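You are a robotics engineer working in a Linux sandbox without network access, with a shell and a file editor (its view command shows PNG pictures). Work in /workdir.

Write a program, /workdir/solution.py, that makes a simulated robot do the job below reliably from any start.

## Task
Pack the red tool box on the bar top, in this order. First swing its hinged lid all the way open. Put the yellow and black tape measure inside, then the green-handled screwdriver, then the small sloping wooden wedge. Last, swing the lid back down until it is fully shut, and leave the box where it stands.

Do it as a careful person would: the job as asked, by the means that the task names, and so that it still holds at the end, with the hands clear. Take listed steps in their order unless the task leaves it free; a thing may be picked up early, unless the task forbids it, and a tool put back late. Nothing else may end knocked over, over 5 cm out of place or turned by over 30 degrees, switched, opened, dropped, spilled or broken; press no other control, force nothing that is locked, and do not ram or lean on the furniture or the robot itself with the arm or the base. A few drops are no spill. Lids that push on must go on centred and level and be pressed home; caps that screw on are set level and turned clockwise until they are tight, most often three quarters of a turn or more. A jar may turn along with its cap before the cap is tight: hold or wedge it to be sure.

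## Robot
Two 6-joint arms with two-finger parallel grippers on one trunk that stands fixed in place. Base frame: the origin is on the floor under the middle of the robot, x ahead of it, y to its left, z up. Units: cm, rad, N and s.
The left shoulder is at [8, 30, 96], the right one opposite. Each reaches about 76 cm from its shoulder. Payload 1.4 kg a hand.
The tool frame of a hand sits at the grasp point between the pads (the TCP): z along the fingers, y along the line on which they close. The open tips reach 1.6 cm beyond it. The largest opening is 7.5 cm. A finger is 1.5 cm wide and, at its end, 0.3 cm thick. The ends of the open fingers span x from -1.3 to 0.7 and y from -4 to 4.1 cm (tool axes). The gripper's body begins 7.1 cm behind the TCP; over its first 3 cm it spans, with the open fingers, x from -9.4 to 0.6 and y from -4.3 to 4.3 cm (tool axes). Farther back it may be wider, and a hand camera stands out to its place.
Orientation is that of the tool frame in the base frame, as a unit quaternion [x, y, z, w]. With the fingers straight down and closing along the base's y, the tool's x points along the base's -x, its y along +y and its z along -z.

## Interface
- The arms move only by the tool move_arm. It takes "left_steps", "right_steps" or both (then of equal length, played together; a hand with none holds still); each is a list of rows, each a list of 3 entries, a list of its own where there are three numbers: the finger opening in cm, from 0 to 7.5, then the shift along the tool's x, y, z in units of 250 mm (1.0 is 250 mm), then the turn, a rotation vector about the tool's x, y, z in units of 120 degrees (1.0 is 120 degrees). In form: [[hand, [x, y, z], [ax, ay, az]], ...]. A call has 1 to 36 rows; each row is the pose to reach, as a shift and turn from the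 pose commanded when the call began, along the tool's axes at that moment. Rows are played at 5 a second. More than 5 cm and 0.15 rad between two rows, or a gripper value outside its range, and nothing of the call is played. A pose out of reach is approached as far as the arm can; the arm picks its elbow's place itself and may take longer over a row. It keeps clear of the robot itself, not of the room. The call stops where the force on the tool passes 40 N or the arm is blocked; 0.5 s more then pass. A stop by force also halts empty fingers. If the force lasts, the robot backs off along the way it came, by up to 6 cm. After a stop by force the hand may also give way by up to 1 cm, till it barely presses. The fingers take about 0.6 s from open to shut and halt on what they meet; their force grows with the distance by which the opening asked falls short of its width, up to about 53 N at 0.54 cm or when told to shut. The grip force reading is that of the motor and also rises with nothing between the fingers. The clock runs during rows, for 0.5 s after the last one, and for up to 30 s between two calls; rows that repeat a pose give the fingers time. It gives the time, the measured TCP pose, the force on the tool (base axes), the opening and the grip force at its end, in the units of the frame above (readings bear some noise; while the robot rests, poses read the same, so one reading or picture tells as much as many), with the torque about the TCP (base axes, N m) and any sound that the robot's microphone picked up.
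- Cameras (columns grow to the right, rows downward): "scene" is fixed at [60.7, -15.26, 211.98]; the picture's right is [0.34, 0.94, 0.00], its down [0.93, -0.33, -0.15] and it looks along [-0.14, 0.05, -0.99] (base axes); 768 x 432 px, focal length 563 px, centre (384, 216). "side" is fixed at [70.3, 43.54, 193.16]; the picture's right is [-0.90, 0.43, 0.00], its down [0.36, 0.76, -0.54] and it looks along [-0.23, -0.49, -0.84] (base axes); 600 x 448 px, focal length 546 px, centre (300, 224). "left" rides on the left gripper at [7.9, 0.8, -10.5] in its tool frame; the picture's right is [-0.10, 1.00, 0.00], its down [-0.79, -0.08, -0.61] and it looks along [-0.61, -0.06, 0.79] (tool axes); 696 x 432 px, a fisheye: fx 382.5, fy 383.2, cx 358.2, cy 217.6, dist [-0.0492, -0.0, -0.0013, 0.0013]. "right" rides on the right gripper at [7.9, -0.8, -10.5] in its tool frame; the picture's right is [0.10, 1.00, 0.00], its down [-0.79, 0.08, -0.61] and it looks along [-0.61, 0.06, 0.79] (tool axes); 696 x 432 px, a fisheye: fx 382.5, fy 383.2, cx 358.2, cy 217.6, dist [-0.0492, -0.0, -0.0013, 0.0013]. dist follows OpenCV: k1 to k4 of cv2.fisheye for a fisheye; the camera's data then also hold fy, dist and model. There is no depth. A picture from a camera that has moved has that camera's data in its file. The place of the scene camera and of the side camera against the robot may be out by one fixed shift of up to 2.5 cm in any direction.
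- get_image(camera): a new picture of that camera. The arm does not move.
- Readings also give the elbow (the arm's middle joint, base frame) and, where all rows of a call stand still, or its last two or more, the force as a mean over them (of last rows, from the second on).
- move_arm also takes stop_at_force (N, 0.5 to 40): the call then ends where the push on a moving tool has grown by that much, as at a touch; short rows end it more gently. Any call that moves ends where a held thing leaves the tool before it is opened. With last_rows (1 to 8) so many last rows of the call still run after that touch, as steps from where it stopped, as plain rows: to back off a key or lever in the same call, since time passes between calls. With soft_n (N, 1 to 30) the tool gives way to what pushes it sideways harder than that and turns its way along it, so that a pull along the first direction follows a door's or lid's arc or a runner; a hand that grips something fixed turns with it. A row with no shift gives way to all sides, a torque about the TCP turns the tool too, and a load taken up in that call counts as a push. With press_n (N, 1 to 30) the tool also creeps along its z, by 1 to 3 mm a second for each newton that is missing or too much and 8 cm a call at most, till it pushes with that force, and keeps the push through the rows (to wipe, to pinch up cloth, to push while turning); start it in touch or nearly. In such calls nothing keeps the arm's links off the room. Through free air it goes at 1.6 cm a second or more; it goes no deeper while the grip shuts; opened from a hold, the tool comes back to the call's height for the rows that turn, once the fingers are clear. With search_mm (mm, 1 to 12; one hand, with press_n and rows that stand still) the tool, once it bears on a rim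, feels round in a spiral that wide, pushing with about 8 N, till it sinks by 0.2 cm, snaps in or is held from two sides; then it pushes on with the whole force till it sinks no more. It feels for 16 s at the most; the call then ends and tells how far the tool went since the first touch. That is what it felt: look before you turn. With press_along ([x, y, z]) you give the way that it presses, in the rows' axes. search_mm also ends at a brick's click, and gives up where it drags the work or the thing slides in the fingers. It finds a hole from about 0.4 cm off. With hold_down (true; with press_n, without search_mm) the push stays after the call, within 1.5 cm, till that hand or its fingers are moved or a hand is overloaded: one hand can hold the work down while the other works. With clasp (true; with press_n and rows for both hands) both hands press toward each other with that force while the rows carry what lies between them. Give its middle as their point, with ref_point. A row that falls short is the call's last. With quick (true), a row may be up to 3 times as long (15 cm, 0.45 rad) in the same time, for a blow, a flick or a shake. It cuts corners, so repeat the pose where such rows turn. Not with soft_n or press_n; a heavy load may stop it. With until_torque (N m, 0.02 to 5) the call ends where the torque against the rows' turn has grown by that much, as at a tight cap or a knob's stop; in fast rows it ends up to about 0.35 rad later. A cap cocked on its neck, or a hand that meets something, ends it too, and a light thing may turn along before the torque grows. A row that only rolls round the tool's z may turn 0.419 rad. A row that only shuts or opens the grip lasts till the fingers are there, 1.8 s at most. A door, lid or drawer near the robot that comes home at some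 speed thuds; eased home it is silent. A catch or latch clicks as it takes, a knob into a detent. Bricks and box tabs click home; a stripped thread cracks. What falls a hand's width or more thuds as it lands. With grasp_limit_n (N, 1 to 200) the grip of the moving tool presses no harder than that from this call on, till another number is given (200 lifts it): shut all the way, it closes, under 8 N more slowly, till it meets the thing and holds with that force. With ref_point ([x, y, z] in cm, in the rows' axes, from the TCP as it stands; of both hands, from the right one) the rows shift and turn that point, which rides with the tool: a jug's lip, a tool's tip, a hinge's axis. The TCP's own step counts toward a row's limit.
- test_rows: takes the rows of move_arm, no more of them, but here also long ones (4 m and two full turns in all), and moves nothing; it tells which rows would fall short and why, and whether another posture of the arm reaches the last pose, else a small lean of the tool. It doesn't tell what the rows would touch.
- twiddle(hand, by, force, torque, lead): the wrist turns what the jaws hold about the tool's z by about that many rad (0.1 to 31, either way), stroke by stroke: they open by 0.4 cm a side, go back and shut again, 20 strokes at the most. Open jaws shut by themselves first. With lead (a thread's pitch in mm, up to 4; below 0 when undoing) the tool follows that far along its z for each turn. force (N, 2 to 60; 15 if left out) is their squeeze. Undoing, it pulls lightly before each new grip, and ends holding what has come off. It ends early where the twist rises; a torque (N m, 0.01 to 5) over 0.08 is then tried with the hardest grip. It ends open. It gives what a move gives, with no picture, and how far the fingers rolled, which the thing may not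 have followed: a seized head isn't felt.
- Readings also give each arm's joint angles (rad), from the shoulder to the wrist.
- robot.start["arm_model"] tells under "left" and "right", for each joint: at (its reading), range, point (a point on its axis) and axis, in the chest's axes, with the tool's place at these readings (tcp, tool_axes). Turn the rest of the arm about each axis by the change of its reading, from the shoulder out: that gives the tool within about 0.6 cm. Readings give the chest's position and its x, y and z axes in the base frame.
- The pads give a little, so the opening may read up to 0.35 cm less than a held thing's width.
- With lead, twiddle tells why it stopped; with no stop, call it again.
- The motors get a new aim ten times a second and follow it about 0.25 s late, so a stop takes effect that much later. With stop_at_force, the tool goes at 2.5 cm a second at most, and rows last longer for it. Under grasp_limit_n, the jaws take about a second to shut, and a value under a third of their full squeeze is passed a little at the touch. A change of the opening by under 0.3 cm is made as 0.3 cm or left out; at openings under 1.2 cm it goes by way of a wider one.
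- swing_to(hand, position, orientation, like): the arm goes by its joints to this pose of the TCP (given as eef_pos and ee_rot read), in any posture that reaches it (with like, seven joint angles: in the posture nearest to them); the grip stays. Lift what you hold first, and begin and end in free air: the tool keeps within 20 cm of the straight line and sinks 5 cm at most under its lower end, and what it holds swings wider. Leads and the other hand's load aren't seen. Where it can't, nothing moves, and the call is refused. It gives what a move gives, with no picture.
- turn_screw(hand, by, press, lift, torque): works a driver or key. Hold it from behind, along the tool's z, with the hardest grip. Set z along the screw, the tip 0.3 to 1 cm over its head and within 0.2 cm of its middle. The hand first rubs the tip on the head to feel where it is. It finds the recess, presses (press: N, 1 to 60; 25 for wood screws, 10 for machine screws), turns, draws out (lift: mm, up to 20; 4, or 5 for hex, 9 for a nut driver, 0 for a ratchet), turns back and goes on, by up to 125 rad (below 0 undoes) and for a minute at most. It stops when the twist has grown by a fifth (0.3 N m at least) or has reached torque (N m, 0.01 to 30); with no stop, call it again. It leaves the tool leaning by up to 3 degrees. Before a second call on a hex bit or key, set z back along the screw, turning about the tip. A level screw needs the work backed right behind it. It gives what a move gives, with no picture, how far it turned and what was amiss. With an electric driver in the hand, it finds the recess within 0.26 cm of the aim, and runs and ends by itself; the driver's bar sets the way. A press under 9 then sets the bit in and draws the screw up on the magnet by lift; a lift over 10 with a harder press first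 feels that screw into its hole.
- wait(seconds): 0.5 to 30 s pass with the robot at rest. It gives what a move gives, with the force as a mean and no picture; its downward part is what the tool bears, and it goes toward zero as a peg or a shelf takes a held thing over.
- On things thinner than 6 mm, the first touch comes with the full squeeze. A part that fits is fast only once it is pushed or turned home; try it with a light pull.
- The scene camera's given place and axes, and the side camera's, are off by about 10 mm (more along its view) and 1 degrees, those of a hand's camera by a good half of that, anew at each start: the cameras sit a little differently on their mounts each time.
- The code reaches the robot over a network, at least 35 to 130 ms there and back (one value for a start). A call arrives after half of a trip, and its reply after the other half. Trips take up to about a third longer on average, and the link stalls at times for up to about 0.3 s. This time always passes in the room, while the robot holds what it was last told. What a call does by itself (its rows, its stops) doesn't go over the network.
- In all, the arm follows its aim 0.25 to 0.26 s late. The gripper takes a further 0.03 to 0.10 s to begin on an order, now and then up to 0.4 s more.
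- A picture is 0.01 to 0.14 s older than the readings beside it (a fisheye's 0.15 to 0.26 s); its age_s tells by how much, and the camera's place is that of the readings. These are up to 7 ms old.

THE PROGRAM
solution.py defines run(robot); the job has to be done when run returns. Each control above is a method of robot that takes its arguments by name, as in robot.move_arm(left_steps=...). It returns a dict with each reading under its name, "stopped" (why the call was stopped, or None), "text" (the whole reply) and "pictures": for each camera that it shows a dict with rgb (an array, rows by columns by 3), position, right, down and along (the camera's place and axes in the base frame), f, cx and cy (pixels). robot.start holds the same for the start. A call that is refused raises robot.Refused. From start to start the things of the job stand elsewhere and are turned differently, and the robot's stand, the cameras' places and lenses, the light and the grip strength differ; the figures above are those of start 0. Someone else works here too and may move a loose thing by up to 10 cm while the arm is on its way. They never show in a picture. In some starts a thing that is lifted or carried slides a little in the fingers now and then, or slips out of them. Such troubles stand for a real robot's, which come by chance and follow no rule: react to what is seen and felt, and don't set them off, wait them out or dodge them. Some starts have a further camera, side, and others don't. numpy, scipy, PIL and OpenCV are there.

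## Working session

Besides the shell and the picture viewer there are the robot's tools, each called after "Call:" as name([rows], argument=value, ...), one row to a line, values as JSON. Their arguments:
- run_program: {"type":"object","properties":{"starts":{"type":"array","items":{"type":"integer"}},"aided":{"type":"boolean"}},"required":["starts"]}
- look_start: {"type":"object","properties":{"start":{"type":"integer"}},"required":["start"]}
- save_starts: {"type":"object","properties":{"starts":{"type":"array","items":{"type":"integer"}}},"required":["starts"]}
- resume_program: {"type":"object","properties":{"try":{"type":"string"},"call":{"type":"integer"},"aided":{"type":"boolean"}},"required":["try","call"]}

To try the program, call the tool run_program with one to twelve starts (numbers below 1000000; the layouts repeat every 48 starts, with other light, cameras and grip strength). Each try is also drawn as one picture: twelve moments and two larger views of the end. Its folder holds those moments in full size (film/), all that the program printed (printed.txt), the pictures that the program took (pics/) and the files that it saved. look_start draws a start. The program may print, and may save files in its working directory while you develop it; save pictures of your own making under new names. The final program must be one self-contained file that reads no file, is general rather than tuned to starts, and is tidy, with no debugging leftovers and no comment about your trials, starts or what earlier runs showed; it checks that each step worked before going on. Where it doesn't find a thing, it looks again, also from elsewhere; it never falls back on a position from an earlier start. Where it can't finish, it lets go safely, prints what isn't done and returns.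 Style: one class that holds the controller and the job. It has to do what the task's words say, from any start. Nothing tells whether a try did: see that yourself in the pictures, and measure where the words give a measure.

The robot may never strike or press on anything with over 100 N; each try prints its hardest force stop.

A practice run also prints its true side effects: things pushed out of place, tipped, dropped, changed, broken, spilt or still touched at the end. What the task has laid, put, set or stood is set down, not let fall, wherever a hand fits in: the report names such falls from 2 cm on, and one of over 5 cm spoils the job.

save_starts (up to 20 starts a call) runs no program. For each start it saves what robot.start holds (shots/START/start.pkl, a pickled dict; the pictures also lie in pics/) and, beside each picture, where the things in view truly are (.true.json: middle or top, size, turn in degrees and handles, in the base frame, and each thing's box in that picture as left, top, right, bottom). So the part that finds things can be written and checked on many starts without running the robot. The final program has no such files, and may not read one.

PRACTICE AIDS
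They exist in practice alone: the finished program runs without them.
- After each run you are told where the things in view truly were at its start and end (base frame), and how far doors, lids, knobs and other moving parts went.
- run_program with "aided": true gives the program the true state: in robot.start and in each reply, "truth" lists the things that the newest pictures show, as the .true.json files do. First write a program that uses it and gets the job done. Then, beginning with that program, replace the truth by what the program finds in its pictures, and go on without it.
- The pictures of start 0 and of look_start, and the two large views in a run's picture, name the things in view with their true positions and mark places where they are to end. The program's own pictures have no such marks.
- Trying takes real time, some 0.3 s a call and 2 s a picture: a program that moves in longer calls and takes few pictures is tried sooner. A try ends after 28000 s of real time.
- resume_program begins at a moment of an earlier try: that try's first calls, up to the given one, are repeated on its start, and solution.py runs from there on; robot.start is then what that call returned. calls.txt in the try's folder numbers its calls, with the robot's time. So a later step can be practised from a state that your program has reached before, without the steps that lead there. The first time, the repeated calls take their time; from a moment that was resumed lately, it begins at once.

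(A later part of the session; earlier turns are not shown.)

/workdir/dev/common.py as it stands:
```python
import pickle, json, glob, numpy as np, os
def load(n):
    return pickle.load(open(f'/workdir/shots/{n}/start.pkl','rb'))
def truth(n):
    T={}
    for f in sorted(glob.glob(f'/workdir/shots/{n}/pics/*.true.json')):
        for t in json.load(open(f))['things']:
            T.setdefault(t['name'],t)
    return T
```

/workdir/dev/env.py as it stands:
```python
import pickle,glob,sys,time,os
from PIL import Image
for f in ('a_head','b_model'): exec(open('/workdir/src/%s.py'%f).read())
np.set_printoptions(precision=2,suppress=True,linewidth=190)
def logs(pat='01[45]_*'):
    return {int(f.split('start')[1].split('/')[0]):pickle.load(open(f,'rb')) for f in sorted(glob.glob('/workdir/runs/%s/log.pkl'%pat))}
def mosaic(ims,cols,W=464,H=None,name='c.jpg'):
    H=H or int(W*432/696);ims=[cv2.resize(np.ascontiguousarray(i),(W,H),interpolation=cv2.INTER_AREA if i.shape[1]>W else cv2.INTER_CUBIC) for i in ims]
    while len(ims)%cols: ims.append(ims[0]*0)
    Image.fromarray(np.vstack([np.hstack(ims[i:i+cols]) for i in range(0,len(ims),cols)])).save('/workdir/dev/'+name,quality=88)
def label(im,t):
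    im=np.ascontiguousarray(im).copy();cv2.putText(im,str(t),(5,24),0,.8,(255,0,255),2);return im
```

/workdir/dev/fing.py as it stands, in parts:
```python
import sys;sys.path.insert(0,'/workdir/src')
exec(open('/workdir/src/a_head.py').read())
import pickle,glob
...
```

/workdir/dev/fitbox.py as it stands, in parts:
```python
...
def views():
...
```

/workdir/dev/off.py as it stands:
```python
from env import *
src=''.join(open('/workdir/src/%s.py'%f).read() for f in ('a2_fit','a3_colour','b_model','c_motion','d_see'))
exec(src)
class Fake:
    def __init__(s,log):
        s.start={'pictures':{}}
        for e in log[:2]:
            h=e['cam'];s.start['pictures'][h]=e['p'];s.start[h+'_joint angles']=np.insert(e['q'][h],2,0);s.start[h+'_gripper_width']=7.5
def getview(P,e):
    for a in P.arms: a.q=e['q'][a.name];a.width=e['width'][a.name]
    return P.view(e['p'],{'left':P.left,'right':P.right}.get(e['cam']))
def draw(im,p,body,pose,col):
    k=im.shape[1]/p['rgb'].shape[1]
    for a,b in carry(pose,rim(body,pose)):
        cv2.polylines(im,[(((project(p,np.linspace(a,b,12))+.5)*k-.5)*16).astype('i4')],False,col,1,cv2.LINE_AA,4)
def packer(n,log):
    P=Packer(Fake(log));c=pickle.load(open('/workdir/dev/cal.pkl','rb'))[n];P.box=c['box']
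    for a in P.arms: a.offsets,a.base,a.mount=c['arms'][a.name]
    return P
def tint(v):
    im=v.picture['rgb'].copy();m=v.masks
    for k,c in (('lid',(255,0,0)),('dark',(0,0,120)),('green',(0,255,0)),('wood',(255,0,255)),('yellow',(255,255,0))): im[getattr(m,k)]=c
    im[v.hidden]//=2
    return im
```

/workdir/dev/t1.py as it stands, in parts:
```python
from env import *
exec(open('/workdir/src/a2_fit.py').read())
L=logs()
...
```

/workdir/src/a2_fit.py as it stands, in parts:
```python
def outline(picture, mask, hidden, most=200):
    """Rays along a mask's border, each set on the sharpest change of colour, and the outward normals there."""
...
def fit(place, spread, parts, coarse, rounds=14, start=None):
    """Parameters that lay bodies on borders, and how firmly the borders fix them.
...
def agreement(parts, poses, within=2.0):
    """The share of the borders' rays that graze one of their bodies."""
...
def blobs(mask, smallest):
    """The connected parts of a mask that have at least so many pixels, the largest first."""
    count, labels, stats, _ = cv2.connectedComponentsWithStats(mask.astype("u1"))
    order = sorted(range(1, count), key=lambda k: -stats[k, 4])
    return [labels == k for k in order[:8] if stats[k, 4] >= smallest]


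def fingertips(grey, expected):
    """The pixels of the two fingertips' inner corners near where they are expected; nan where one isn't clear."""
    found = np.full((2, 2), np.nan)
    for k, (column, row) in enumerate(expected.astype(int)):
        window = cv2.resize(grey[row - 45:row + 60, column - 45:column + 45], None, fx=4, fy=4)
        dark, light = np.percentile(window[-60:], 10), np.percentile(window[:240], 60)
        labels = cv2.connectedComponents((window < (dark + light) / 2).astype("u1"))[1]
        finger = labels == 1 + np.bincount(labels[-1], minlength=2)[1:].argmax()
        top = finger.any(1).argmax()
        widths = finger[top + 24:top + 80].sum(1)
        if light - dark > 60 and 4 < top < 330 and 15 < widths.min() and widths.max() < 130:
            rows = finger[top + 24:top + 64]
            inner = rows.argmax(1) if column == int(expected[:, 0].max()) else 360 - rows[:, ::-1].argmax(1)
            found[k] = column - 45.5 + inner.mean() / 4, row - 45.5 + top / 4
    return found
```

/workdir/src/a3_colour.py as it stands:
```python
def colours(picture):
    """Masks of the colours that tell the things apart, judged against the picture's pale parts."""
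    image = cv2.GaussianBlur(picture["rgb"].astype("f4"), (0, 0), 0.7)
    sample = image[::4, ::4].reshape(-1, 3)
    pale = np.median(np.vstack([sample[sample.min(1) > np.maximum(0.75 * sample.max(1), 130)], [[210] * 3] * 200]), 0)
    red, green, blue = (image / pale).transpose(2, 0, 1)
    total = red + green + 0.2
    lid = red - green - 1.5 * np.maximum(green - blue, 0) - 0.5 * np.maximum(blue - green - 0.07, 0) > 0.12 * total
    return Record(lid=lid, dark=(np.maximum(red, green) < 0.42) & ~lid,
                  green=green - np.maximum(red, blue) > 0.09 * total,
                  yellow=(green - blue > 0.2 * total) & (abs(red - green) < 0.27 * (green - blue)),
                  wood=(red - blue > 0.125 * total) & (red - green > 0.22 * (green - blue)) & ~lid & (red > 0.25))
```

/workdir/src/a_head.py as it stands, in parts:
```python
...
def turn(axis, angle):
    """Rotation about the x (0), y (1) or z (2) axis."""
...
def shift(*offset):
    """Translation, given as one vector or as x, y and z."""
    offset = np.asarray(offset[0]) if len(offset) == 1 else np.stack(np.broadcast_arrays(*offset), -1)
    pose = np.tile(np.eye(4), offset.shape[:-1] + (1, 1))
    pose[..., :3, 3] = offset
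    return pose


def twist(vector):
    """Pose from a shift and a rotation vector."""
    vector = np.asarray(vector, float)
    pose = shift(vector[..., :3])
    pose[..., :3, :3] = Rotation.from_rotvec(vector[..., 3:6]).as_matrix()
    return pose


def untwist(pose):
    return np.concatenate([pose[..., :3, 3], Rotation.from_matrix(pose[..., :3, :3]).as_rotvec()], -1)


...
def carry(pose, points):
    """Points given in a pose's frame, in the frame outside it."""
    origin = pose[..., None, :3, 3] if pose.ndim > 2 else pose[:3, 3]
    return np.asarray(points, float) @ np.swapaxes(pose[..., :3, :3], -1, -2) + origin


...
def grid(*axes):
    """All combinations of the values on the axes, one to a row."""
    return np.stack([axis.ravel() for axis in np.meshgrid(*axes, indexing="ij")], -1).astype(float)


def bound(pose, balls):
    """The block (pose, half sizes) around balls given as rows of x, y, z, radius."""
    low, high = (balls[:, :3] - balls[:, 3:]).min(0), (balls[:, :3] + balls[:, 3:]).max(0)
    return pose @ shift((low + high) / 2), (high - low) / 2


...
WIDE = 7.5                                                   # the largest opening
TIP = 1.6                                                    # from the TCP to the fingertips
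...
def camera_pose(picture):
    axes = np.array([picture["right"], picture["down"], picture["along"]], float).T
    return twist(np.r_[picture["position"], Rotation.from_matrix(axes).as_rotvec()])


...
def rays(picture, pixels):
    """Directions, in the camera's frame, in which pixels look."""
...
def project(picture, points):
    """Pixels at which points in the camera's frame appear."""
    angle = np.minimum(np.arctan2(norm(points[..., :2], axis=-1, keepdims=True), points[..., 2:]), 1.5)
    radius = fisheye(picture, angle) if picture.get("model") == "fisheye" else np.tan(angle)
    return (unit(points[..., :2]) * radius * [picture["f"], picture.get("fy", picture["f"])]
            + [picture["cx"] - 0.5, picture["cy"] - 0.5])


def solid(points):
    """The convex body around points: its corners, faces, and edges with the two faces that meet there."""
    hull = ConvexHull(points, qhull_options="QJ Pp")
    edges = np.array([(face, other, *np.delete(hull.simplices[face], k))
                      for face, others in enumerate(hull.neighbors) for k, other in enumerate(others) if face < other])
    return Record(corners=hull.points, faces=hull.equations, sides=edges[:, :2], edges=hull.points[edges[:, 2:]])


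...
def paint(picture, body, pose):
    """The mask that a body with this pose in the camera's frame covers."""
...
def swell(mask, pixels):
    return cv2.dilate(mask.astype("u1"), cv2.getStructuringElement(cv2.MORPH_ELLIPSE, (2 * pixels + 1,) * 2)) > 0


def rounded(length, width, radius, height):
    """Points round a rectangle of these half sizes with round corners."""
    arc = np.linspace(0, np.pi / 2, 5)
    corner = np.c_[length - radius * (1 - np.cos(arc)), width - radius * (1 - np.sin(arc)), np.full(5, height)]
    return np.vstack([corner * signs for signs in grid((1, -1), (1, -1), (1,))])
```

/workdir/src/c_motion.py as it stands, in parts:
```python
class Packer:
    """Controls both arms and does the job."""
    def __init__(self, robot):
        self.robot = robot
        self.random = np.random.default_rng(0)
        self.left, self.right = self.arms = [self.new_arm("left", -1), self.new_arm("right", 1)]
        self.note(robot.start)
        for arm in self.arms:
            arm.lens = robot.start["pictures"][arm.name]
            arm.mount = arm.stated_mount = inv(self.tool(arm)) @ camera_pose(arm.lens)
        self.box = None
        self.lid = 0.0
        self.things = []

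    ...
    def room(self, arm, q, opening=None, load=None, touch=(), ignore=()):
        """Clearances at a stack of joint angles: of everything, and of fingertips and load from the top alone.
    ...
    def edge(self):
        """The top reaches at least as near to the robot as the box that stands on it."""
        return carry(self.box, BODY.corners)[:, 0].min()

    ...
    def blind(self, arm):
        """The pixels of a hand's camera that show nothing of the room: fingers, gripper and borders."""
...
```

View /workdir/dev/c.jpg

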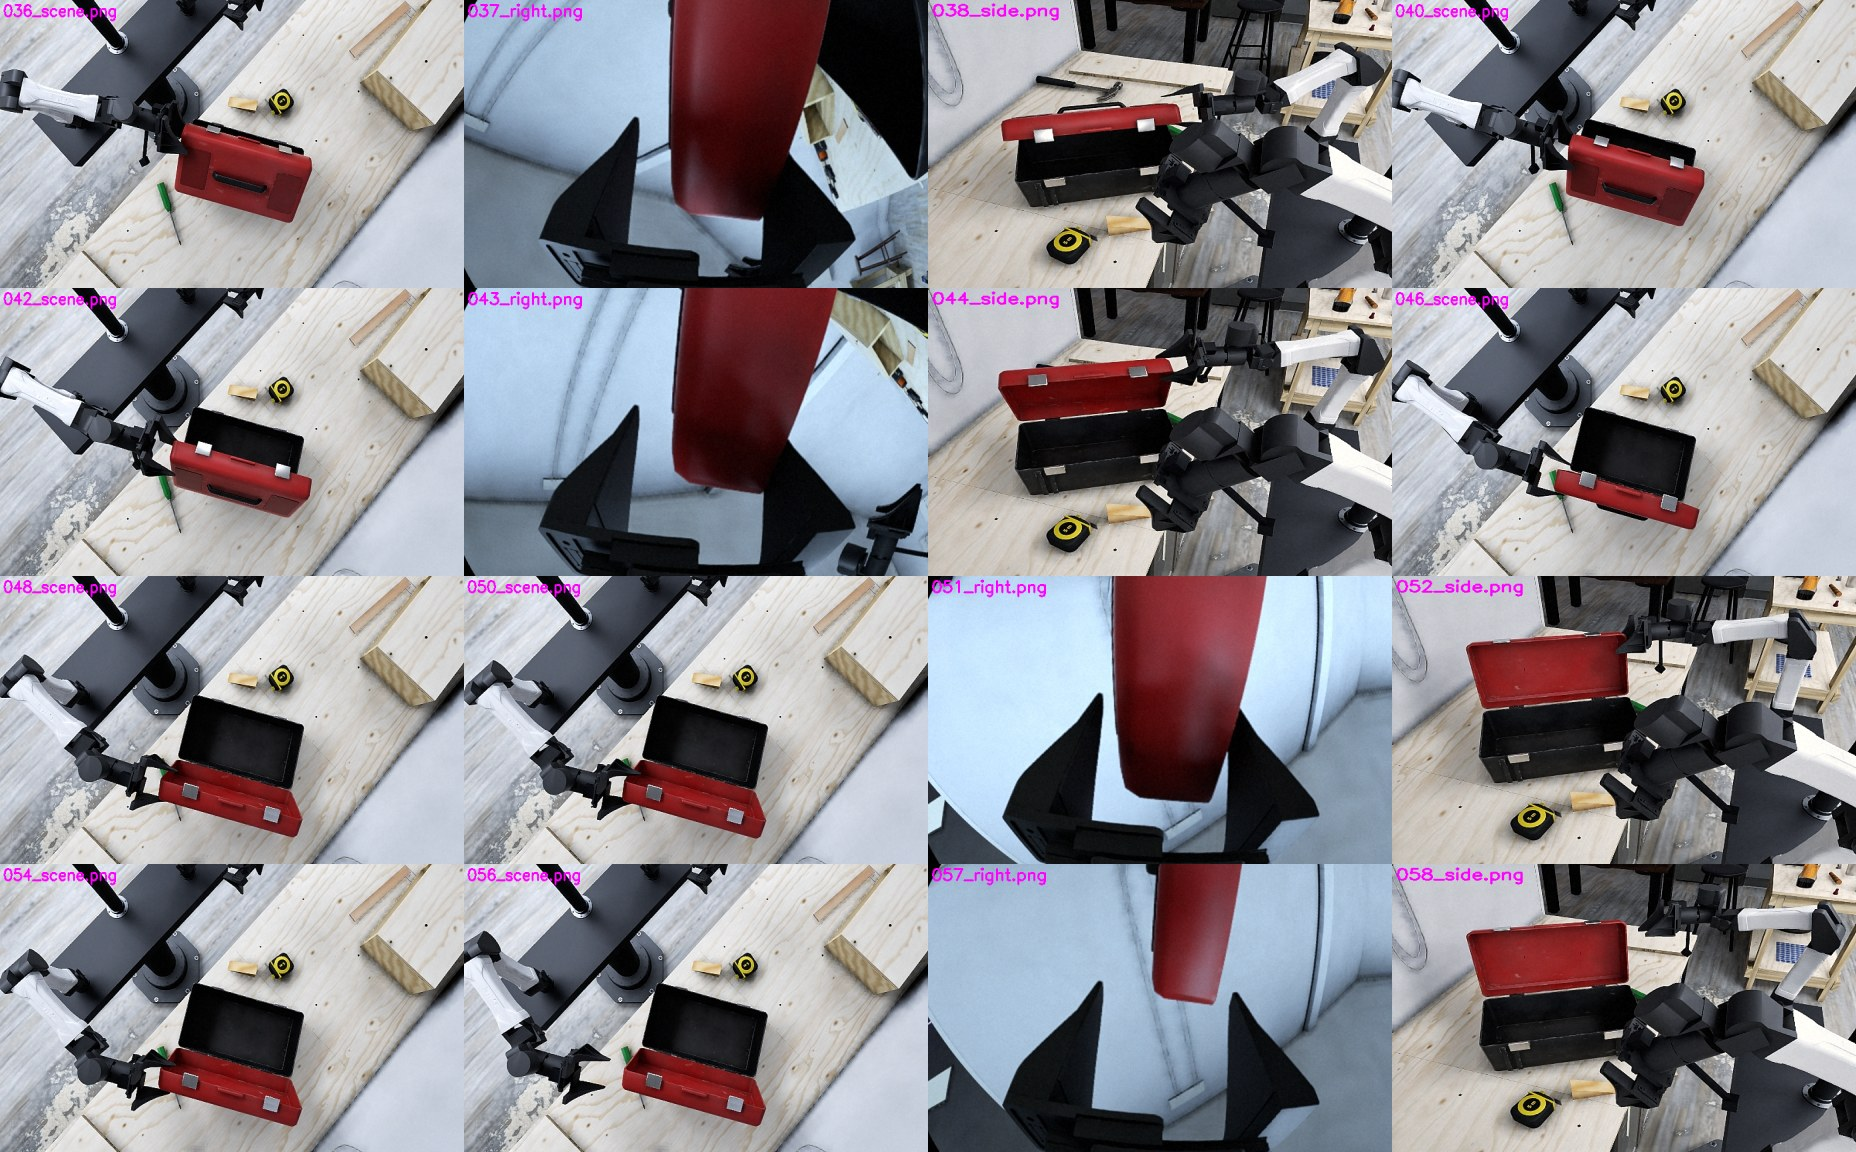

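```bash
cd /workdir/src; python - <<'E'
s=open('a_head.py').read()
a=s.index('def rounded(')
s=s[:a]
open('a_head.py','w').write(s)
E
cat > b_model.py <<'E'
# ---------------------------------------------------------------- the box and the things


def rounded(length, width, radius, height):
    """Points round a rectangle of these half sizes with round corners."""
    arc = np.linspace(0, np.pi / 2, 5)
    corner = np.c_[length - radius * (1 - np.cos(arc)), width - radius * (1 - np.sin(arc)), np.full(5, height)]
    return np.vstack([corner * signs for signs in grid((1, -1), (1, -1), (1,))])


def turned(*rings):
    """Points on circles about the z axis, each given as radius and height."""
    arc = np.linspace(0, 2 * np.pi, 24, endpoint=False)
    return np.array([(radius * np.cos(a), radius * np.sin(a), height) for radius, height in rings for a in arc])


def balls(points, radius):
    return np.c_[points, np.full(len(points), radius)]


TOP = 89.5                       # height of the bar top
FLOOR = 0.4                      # of the box's floor over it
RIM = 12.4
HINGE = np.array([0, -10.6, RIM])
AJAR, FULLY_OPEN = 16, 105       # degrees; when it is ajar, one hand passes the lid to the other
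LID_MOMENT, LID_BALANCE = 100, 67    # N cm of its weight about the hinge at most, and degrees at which it has none
LID = solid(np.vstack([rounded(20.3, 10.45, 1.65, 12.6)] + [
    rounded(20.3 - inset, 10.45 - inset, 1.65 - 0.6 * inset, 16.87 + 1.22 * np.sin(arc))
    for arc in np.linspace(0, np.pi / 2, 5) for inset in [0.29 + 1.76 * (1 - np.cos(arc))]]))
BODY = solid(np.vstack([rounded(20.25, 10.43, 1.6, RIM), rounded(19.56, 9.85, 1.6, 0.35), rounded(19.16, 9.45, 1.2, 0)]))
MOUTH = solid(grid((-19, 19), (-9, 9), (RIM - 0.1, RIM)))
WALLS = [((0, 10.2, 6.2), (20.3, 0.7, 6.2)), ((0, -10, 6.2), (20.3, 0.5, 6.2)),
         ((19.7, 0, 6.2), (0.6, 10.4, 6.2)), ((-19.7, 0, 6.2), (0.6, 10.4, 6.2))]
LID_BLOCKS = [((0, 0.2, 15.3), (20.3, 10.7, 2.8)), ((0, 0, 19.6), (7.5, 1.5, 1.8))]
FINGER = [solid([(0.7, 0, 1.6), (0.7, 0.25, 1.6), (-0.3, 0, 1.6), (0.7, 0.75, -1), (-2, 0, -2), (0.7, 0, -3)]),
          solid([(0.7, 0, -1), (0.7, 0.75, -1), (-2, 0, -2), (0.7, 2.5, -5.2), (0.7, 2.5, -7), (0.7, 0, -7),
                 (-9.4, 0, -6.5), (-9.4, 2, -6.5)])]


def swung(angle):
    """The lid's pose in the box frame when it is open by so many degrees."""
    return shift(HINGE) @ turn(0, radians(angle)) @ shift(-HINGE)


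def new_things():
    """The things to pack, in their order, each about its centre of mass.

    marks: bodies whose edges border its colour from inside (1) or outside (-1); area: the most cm2 of that colour;
    rests: its ways to lie, the usual one first; grips: point, closing axis, width and degrees by which the fingers
    may be askew; spare: blocks that the fingers keep off."""
    case = np.vstack([rounded(4.1, 3.55, 1.8, height) for height in (-2.2, 2.2)])
    tape = Record(name="tape measure", colour="yellow", area=32, weight=2.0, corners=case,
                  marks=[(solid(turned((3, 2.19), (3, 2.22))), 1), (solid(turned((1.88, 2.36), (1.88, 2.39))), -1),
                         (solid(grid((2.66, 3.02), (-3.6, 3.6), (-1.74, 2.24))), 1),
                         (solid(grid((2.66, 3.02), (-3.6, 3.6), (2.04, 2.24))), 1)],
                  balls=balls(grid((-2.7, 0, 2.9), (-2.2, 0, 2.2), (-0.8, 0.8)), 1.4),
                  rests=[np.eye(4)] + [turn(axis, way * np.pi / 2) for axis in (0, 1) for way in (1, -1)],
                  grips=[((-0.2, 0, 0.5), (0, 1, 0), 7.0, 0), ((0, 0, 0), (0, 0, 1), 4.4, 10)],
                  spare=[((4.5, -1.2, 0), (0.5, 2.8, 0.7))])
    handle = turned((1.3, -7.5), (1.3, 0.9), (0.64, 2.55))[::2, ::-1]
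    driver = Record(name="screwdriver", colour="green", area=26, weight=0.9, marks=[(solid(handle), 1)],
                    corners=np.vstack([handle, turned((0.3, 14.5))[::6, ::-1]]),
                    balls=np.vstack([balls(grid((-6.3, -4, -1.7, 0.6), (0,), (0,)), 1.3),
                                     balls(grid(np.arange(3.1, 15, 1.85), (0,), (0,)), 0.4)]),
                    rests=[np.eye(4)], grips=[((-1.2, 0, 0), (0, 1, 0), 2.6, 20)], spare=[])
    prism = np.array([(x, y, z) for x, z in ((-7.33, -1.67), (3.67, -1.67), (3.67, 3.33)) for y in (-1.8, 1.8)])
    slope = np.arctan2(5, 11)
    wedge = Record(name="wedge", colour="wood", area=52, weight=0.6, marks=[(solid(prism), 1)], corners=prism,
                   balls=balls([(x, y, z) for x, z in ((-6.8, -1.2), (-3.4, -1.2), (0, -1.2), (3.2, -1.2), (3.2, 0.8),
                                                       (3.2, 2.8), (0, 1.2), (-3.4, -0.4)) for y in (-1.3, 1.3)], 0.5),
                   rests=[np.eye(4), turn(0, np.pi / 2), turn(0, -np.pi / 2), turn(1, np.pi + slope), turn(1, np.pi / 2)],
                   grips=[((0.6, 0, 0.2), (0, 1, 0), 3.6, 16), ((0, 0, 0), (-np.sin(slope / 2), 0, np.cos(slope / 2)), 3.2, 8)],
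                   spare=[])
    for thing in (tape, driver, wedge):
        thing.pose, thing.packed = None, False
    return [tape, driver, wedge]


def lowest(pose, thing):
    """The height of a thing's lowest point."""
    return (pose[..., 2, :3] @ thing.corners.T).min(-1) + pose[..., 2, 3]


def level(pose):
    """The upright pose on the bar top that is nearest to a pose."""
    return shift(*pose[:2, 3], TOP) @ turn(2, np.arctan2(pose[1, 0], pose[0, 0]))


E
sed -i 's/def bound(pose, balls):/def bound(pose, spheres):/; s/low, high = (balls\[:, :3\] - balls\[:, 3:\]).min(0), (balls\[:, :3\] + balls\[:, 3:\]).max(0)/low, high = (spheres[:, :3] - spheres[:, 3:]).min(0), (spheres[:, :3] + spheres[:, 3:]).max(0)/' a_head.py
sed -i 's/def balls(points, radius)/def beads(points, radius)/; s/=balls(/=beads(/; s/\[balls(/[beads(/; s/ balls(grid/ beads(grid/' b_model.py
sed -i 's/def bound(pose, spheres):/def bound(pose, balls):/; s/spheres\[/balls[/g' a_head.py
cat > d_see.py <<'E'
    # ------------------------------------------------------------ seeing

    def look(self, arm):
        return self.view(self.robot.get_image(camera=arm.name)["pictures"][arm.name], arm)

    def view(self, picture, arm=None, camera=None):
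        """A picture with its colours, its camera's pose and the pixels that show nothing of the room."""
        view = Record(picture=picture, arm=arm, masks=colours(picture), hidden=np.ones(picture["rgb"].shape[:2], bool),
                      camera=camera_pose(picture) if camera is None else camera)
        view.hidden[4:-4, 4:-4] = False
        if arm:
            view.q, view.camera, view.hidden = arm.q, self.tool(arm) @ arm.mount, swell(self.blind(arm), 7)
            if arm.width > WIDE - 0.05 and not arm.held:
                grey = cv2.GaussianBlur(picture["rgb"].astype("f4").mean(2), (0, 0), 0.8)
                arm.brightest = np.maximum(arm.brightest, grey)
        return view

    def fixed_views(self):
        for name, camera in self.fixed.items():
            yield self.view(self.robot.get_image(camera=name)["pictures"][name], camera=camera)

    @staticmethod
    def spot(view, mask, height):
        """Where the ray through the middle of a mask comes down to a height."""
        ray = view.camera[:3, :3] @ rays(view.picture, np.argwhere(mask).mean(0)[::-1])
        return view.camera[:3, 3] + ray * (height - view.camera[2, 3]) / min(ray[2], -1e-3)

    @staticmethod
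    def box_parts(view):
        """The borders of lid and body that a view shows."""
        lid = np.any([np.zeros_like(view.hidden)] + blobs(view.masks.lid, 400), 0)
        dark = cv2.morphologyEx(view.masks.dark.astype("u1"), cv2.MORPH_OPEN, np.ones((5, 5))) > 0
        return [(LID, outline(view.picture, lid, view.hidden)),
                (BODY, outline(view.picture, lid | dark, view.hidden | swell(lid, 4), 500))]

    def match_box(self, view, parts, box, lid, loose):
        """Fits box and lid to a view, from a guess that may be off by about loose cm."""
        def place(values):
            body = inv(view.camera) @ box @ twist(values[..., :6])
            return [body @ swung(lid + values[..., 6]), body]

        tilt = 0.007 if all(arm.views for arm in self.arms) and view.arm else 0.03
        spread = [loose, loose, 60 * tilt, tilt, tilt, 0.03 * loose, 0.01 if lid == 0 else 5]
        values = fit(place, spread, parts, 15 + 5 * loose, 16)[0]
        poses = place(values)
        sound = len(parts[0][1].rays) > 40 and (abs(values) < 4 * np.array(spread)).all()
        return Record(box=box @ twist(values[:6]), lid=lid + values[6], score=sound * agreement(parts[:1], poses, 2.5),
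                      footing=agreement(parts[1:], poses[1:]) * len(parts[1][1].rays))

    def find_box(self, view):
        """Searches a view for the box with its lid shut or open; its lip is on the side toward the robot."""
        parts, found = self.box_parts(view), []
        for blob in blobs(view.masks.lid, 1500)[:2]:
            for lid in {0, self.lid}:
                middle = carry(swung(lid), [0, 0, 15.5])
                start = shift(self.spot(view, blob, TOP + middle[2]))
                for yaw in np.arange(0.2, np.pi, 0.4):
                    match = self.match_box(view, parts, start @ turn(2, yaw) @ shift(-middle), lid, 8)
                    found += [match] * (match.score > 0.5 and match.box[0, 1] < 0)
        if found:
            self.box = level(max(found, key=lambda match: match.score + match.footing / 300).box)
        return bool(found)

    def follow_box(self, view, lids=None, loose=0.7):
        """Corrects the box's pose and the lid's angle by a view; tells whether it showed them."""
        parts = self.box_parts(view)
        best = max((self.match_box(view, parts, level(self.box), lid, loose) for lid in lids or [self.lid]),
                   key=lambda match: match.score)
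        if best.score > 0.45:
            self.box, self.lid = best.box if view.arm else self.box, best.lid
        return best.score > 0.45

    def bearing(self, view, coarse):
        """A camera's pose in the frame of the shut box, with the root of its firmness; None if it isn't clear."""
        start, parts = inv(view.camera) @ self.box, self.box_parts(view)
        values, firmness = fit(lambda values: [twist(values) @ start] * 2, [2, 2, 2, 0.06, 0.06, 0.06], parts, coarse, 20)
        pose = twist(values) @ start
        if agreement(parts[:1], [pose]) < 0.5 or len(parts[0][1].rays) < 50:
            return None
        spread = inv(firmness + np.diag([0.01] * 3 + [10] * 3)) + np.diag([0.07] * 3 + [0.003] * 3) ** 2
        return Record(view=view, camera=inv(pose), root=np.linalg.cholesky(inv(spread)).T)

    def calibrate(self):
        """Fits the box's pose and each arm's joint offsets, base shift and camera mount to the views of the box.

        The open fingers stay dark in all of a hand's pictures; their tips show how its camera sits."""
        corners = np.array([[0.55, -WIDE / 2, TIP], [0.55, WIDE / 2, TIP]])
        tips = [fingertips(arm.brightest, project(arm.lens, carry(inv(arm.stated_mount), corners))) for arm in self.arms]
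        spread = np.r_[0.02, 0.02, 0.02, 0.04, 0.04, 0.08, 0.8, 0.8, 1.0, [0.5] * 3, [0.013] * 3]
        box = level(self.box)

        def errors(values):
            self.box = shift(*values[:2], 0) @ box @ turn(2, values[2])
            found = [values[:3] / [20, 20, 1]]
            for arm, own, pixels in zip(self.arms, values[3:].reshape(2, -1), tips):
                arm.offsets, arm.base, arm.mount = own[:6], own[6:9], arm.stated_mount @ twist(own[9:])
                found += [own / spread, np.nan_to_num(pixels - project(arm.lens, carry(inv(arm.mount), corners))).ravel() / 0.4]
                if arm.views:
                    cameras = self.tool(arm, np.array([seen.view.q for seen in arm.views])) @ arm.mount
                    misses = untwist(inv(cameras) @ self.box @ [seen.camera for seen in arm.views])
                    found += [seen.root @ miss for seen, miss in zip(arm.views, misses)]
            return np.concatenate(found)

        errors(least_squares(errors, np.zeros(33), loss="soft_l1", f_scale=2, x_scale=np.r_[1, 1, 0.03, spread, spread]).x)

    @staticmethod
    def match_thing(view, thing, blob, guesses, pivot, spread):
        """The pose that best lays a thing on a blob of its colour, and how well; earlier guesses are preferred."""
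        border = outline(view.picture, blob, view.hidden)
        parts = [(body, Record(rays=border.rays, normals=way * border.normals, focal=border.focal))
                 for body, way in thing.marks]
        best, found = 0, None
        for guess, favour in guesses:
            frame = shift(guess[:3, 3]) if pivot is None else pivot

            def place(values):
                return [inv(view.camera) @ frame @ twist(values) @ inv(frame) @ guess] * len(parts)

            values = fit(place, spread, parts, 0.3 * np.sqrt(blob.sum()) + 2, 12)[0]
            poses = place(values)
            score = agreement(parts, poses, 1.5) + favour
            if score > best and (abs(values) < 3.5 * np.array(spread)).all():
                painted = paint(view.picture, parts[0][0], poses[0])
                shown = painted & ~view.hidden
                if shown.sum() > 0.4 * painted.sum() and filled(blob)[shown].mean() > 0.7:
                    best, found = score, view.camera @ poses[0]
            if best > 0.8 and favour > 0.05:
                break
        return found, best

    def sight(self, view, thing):
        """Corrects the pose of a thing at rest by a view; tells whether it showed."""
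        mask = getattr(view.masks, thing.colour)
        middle = thing.marks[0][0].corners.mean(0)
        best, found = 0.55, None
        for blob in blobs(swell(mask, 1), 80):
            spot = self.spot(view, blob, TOP + 2)
            area = blob.sum() * (norm(spot - view.camera[:3, 3]) / view.picture["f"]) ** 2
            if not (0.12 < area / thing.area < 1.6 and self.edge() - 5 < spot[0] < 100 and abs(spot[1]) < 90):
                continue
            blob = blob & mask if len(thing.marks) > 1 else filled(blob & mask)
            known = thing.pose is not None and norm(thing.pose[:3, 3] - spot) < 7
            guesses = [(shift(0, 0, TOP - lowest(thing.pose, thing)) @ thing.pose, 0.12)] if known else []
            for rest in thing.rests:
                start = shift(self.spot(view, blob, TOP + carry(rest, middle)[2] - lowest(rest, thing)))
                guesses += [(start @ turn(2, yaw) @ rest @ shift(-middle), 0.04 * (rest is thing.rests[0]))
                            for yaw in np.arange(8) * np.pi / 4]
            pose, score = self.match_thing(view, thing, blob, guesses, None, [3, 3, 0.7, 0.012, 0.012, 0.5])
            if score > best:
                best, found = score, pose
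        if found is not None:
            thing.pose = found
        return found is not None

    def sight_held(self, arm):
        """Corrects how the held thing sits in the fingers; tells whether it is still there."""
        thing, view, tool = arm.held, self.look(arm), self.tool(arm)
        guess = tool @ thing.in_hand
        blob = getattr(view.masks, thing.colour) & swell(paint(view.picture, solid(thing.corners), inv(view.camera) @ guess), 45)
        pose, score = self.match_thing(view, thing, blob, [(guess, 0)], tool, [1.2, 0.2, 1.2, 0.1, 0.35, 0.1])
        if score > 0.4:
            thing.in_hand = inv(tool) @ pose
        return arm.width > 1

    def shows_inside(self, view, thing):
        """Whether a thing's colour shows through the mouth of the box."""
        mask = getattr(view.masks, thing.colour) & ~view.hidden & paint(view.picture, MOUTH, inv(view.camera) @ self.box)
        mask = cv2.morphologyEx(mask.astype("u1"), cv2.MORPH_OPEN, np.ones((3, 3))) > 0
        for blob in blobs(mask, 40)[:1]:
            spot = self.spot(view, blob, TOP + 3)
            return blob.sum() * (norm(spot - view.camera[:3, 3]) / view.picture["f"]) ** 2 > 0.15 * thing.area
        return False

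    def inside(self, pose):
        return bool((abs(carry(inv(self.box), pose[:3, 3])) < [19.5, 10, RIM - 2]).all())

E
python - <<'E'
s=open('a2_fit.py').read()
s=s.replace('''def fingertips(''','''def filled(mask):
    """A mask without its holes."""
    contours = cv2.findContours(mask.astype("u1"), cv2.RETR_EXTERNAL, cv2.CHAIN_APPROX_SIMPLE)[0]
    return cv2.drawContours(np.zeros(mask.shape, "u1"), contours, -1, 1, cv2.FILLED) > 0


def fingertips(''')
open('a2_fit.py','w').write(s)
s=open('a3_colour.py').read().replace('0.125 * total','0.105 * total');open('a3_colour.py','w').write(s)
s=open('c_motion.py').read().replace("self.things = []","self.things = new_things()\n        self.fixed = {name: None for name in robot.start[\"pictures\"] if name not in (\"left\", \"right\")}");open('c_motion.py','w').write(s)
E
cd ../dev; cat > t2.py <<'E'
from off import *
from common import load,truth
L=logs();out={}
def err(b,tb): return np.r_[b[:2,3]-tb[:2],np.degrees(np.arctan2(b[1,0],b[0,0]))].round(1).tolist()
if sys.argv[1]=='a':
  class F:pass
  for n in range(48):
    f=F();f.start=load(n);P=Packer(f);tb=truth(n)['tool box']['centre'];s=[]
    for c in ('scene','side'): s.append(err(P.box,tb) if P.find_box(P.view(f.start['pictures'][c])) else None)
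    if any(x is None or np.hypot(*x[:2])>3 or abs(x[2]-30)>3 for x in s): print(n,s)
else:
  for n in L:
    t0=time.time();log=L[n];P=Packer(Fake(log));tb=log[-1]['truth']['tool box']['centre'];s=[]
    for e in log[:4]:
        if e['tag'] in('fixed','park'): s.append(err(P.box,tb) if P.find_box(getview(P,e)) else None)
    print(n,s,'%.1f'%(time.time()-t0))
    for e in log:
        if e['tag'] in('box','park'):
            v=getview(P,e);r=P.bearing(v,35 if len(v.arm.views)<2 else 15)
            if r:
                v.arm.views.append(r)
                if len(v.arm.views) in (2,4): P.calibrate()
    P.calibrate()
    E=np.array([untwist(inv(P.tool(a,v.view.q)@a.mount)@P.box@v.camera) for a in P.arms for v in a.views])
    print('   box',err(P.box,tb),[len(a.views) for a in P.arms],np.median(abs(E),0)*[1,1,1,57,57,57],abs(E).max(0)*[1,1,1,57,57,57])
    out[n]=dict(box=P.box,arms={a.name:(a.offsets,a.base,a.mount) for a in P.arms})
  pickle.dump(out,open('cal.pkl','wb'))
E
export OMP_NUM_THREADS=1; python t2.py a > a.txt & python t2.py b; wait; cat a.txt
```

```text
Traceback (most recent call last):
  File "/workdir/dev/t2.py", line 9, in <module>
    for c in ('scene','side'): s.append(err(P.box,tb) if P.find_box(P.view(f.start['pictures'][c])) else None)
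                                                         ~~~~~~~~~~^^^^^^^^^^^^^^^^^^^^^^^^^^^^^^^^
  File "<string>", line 490, in find_box
TypeError: can't multiply sequence by non-int of type 'numpy.bool'
Traceback (most recent call last):
  File "/workdir/dev/t2.py", line 15, in <module>
    if e['tag'] in('fixed','park'): s.append(err(P.box,tb) if P.find_box(getview(P,e)) else None)
                                                              ~~~~~~~~~~^^^^^^^^^^^^^^
  File "<string>", line 490, in find_box
TypeError: can't multiply sequence by non-int of type 'numpy.bool'
```

```bash
cd /workdir/src; python - <<'E'
s=open('d_see.py').read()
s=s.replace('''                    match = self.match_box(view, parts, start @ turn(2, yaw) @ shift(-middle), lid, 8)
                    found += [match] * (match.score > 0.5 and match.box[0, 1] < 0)
''','''                    found.append(self.match_box(view, parts, start @ turn(2, yaw) @ shift(-middle), lid, 8))
        found = [match for match in found if match.score > 0.5 and match.box[0, 1] < 0]
''')
open('d_see.py','w').write(s)
E
cd ../dev; export OMP_NUM_THREADS=1; python t2.py a > a.txt & python t2.py b; wait; cat a.txt
```

```text
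50 [[7.6, 2.8, 32.4], [-0.9, 0.9, 31.4], [-0.2, -3.9, 29.4], [0.4, -0.4, 30.0]] 1.1
   box [0.6, 0.2, 29.4] [4, 7] [0.17 0.23 0.09 0.24 0.26 0.23] [0.72 1.74 2.26 0.78 4.39 0.85]
51 [[-0.9, -0.4, 28.5], [-11.3, 4.0, 118.5], [0.6, 0.5, 29.9], [-0.1, -1.1, 30.4]] 1.3
   box [0.7, -0.3, 29.8] [7, 7] [0.16 0.15 0.07 0.25 0.2  0.14] [1.1  0.53 0.51 0.79 0.99 0.52]
55 [[0.2, 0.9, 31.8], [-1.8, -15.0, 121.5], [-0.9, 0.6, 30.3], [1.6, 0.1, 29.9]] 1.1
   box [-0.1, -0.2, 29.4] [7, 7] [0.17 0.09 0.06 0.15 0.23 0.11] [1.4  0.24 0.68 0.53 1.48 1.82]
57 [[0.7, -0.9, 27.3], [-4.5, -12.3, 122.1], [1.6, -1.5, 30.0], [2.0, -1.5, 30.6]] 1.1
   box [0.5, 0.3, 30.4] [7, 7] [0.26 0.2  0.09 0.23 0.21 0.21] [0.56 0.68 0.23 0.82 0.69 0.92]
58 [[-2.0, -0.5, 23.5], [-0.7, 0.7, 31.1], [2.1, -0.5, 30.2], [0.6, 0.3, 30.7]] 1.2
   box [0.2, -0.1, 30.2] [7, 7] [0.21 0.11 0.06 0.17 0.15 0.3 ] [0.49 0.4  0.24 0.56 0.52 0.73]
63 [[-2.4, -14.6, 121.6], [-11.1, 3.7, 124.0], [1.5, -1.6, 30.5], [-0.3, 0.3, 30.6]] 1.1
   box [-0.2, -1.0, 28.8] [7, 6] [0.15 0.19 0.06 0.19 0.24 0.12] [0.41 0.38 0.16 0.53 0.57 0.28]
74 [[-1.0, -0.9, 29.6], [-2.5, -12.8, 123.7], [-0.0, -0.2, 30.5], [0.5, 0.7, 29.7]] 1.1
   box [-0.4, -0.6, 29.3] [7, 7] [0.11 0.12 0.13 0.19 0.16 0.15] [0.44 1.18 0.35 1.73 0.93 0.91]
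75 [[2.3, 3.7, 33.1], [1.5, 2.3, 33.7], None, [-2.3, -0.4, 30.4]] 0.7
   box [-1.4, -0.3, 29.4] [7, 7] [0.18 0.26 0.09 0.35 0.23 0.22] [1.21 1.45 1.34 1.9  1.89 1.32]
87 [[0.2, -2.5, 27.6], None, [-0.1, -0.9, 30.1], [0.1, -0.4, 30.5]] 1.1
   box [0.6, 1.0, 30.5] [6, 7] [0.09 0.13 0.05 0.21 0.2  0.4 ] [0.56 0.37 0.16 0.5  0.62 0.79]
90 [[-1.2, -0.4, 31.1], [1.0, -0.8, 30.7], [1.8, -5.4, 29.1], [3.9, -1.1, 29.8]] 1.2
   box [0.3, -0.2, 29.4] [7, 7] [0.12 0.12 0.03 0.12 0.15 0.21] [0.43 0.44 0.32 0.4  0.55 0.5 ]
92 [[2.8, 1.9, 30.5], [0.1, -0.5, 29.3], [-1.6, -0.7, 30.0], [1.6, -0.3, 30.1]] 1.2
   box [-0.1, 0.7, 30.7] [6, 7] [0.23 0.13 0.08 0.16 0.31 0.19] [0.38 0.37 0.28 0.47 0.59 1.02]
95 [[2.9, 0.6, 30.3], [3.5, -1.7, 28.5], [-2.1, -0.1, 29.2], [-1.4, -0.2, 29.8]] 1.2
   box [0.0, -0.0, 30.1] [6, 6] [0.12 0.14 0.07 0.18 0.14 0.15] [0.43 0.31 0.38 0.5  0.71 0.57]
1 [[-2.4, -2.0, 30.7], [1.2, -0.8, 29.6]]
6 [[-3.1, -0.9, 30.1], [0.5, -2.3, 30.5]]
8 [[1.6, 3.0, 30.7], [1.2, 0.7, 30.3]]
14 [[-4.1, -0.3, 28.3], [1.3, 0.0, 30.2]]
18 [[2.4, -3.3, 30.0], [2.0, 0.5, 30.0]]
23 [None, [0.2, -2.3, 29.5]]
27 [[2.6, -1.9, 30.6], [-1.5, 0.5, 30.3]]
31 [None, [-0.8, -0.6, 29.6]]
35 [None, [0.3, -0.3, 30.0]]
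37 [[-0.0, 0.9, 30.5], [1.6, 3.0, 29.8]]
41 [[-1.7, -2.7, 29.6], [0.4, -1.6, 30.2]]
46 [[3.6, -1.6, 29.4], [1.1, -0.6, 30.8]]
47 [[3.6, -1.0, 30.7], [1.3, -1.0, 30.1]]
```

```bash
cd /workdir/dev; cat > t9.py <<'E'
from off import *
from common import load
L=logs();ims=[]
class F:pass
for n in (23,31,35):
    f=F();f.start=load(n);P=Packer(f);ims.append(tint(P.view(f.start['pictures']['scene'])))
P=Packer(Fake(L[75]));ims.append(tint(getview(P,L[75][2])))
P=Packer(Fake(L[50]));ims.append(tint(getview(P,L[50][0])));ims.append(tint(getview(P,L[50][4])))
mosaic(ims,3,600,340)
E
python t9.py
```

```text
(no output)
```

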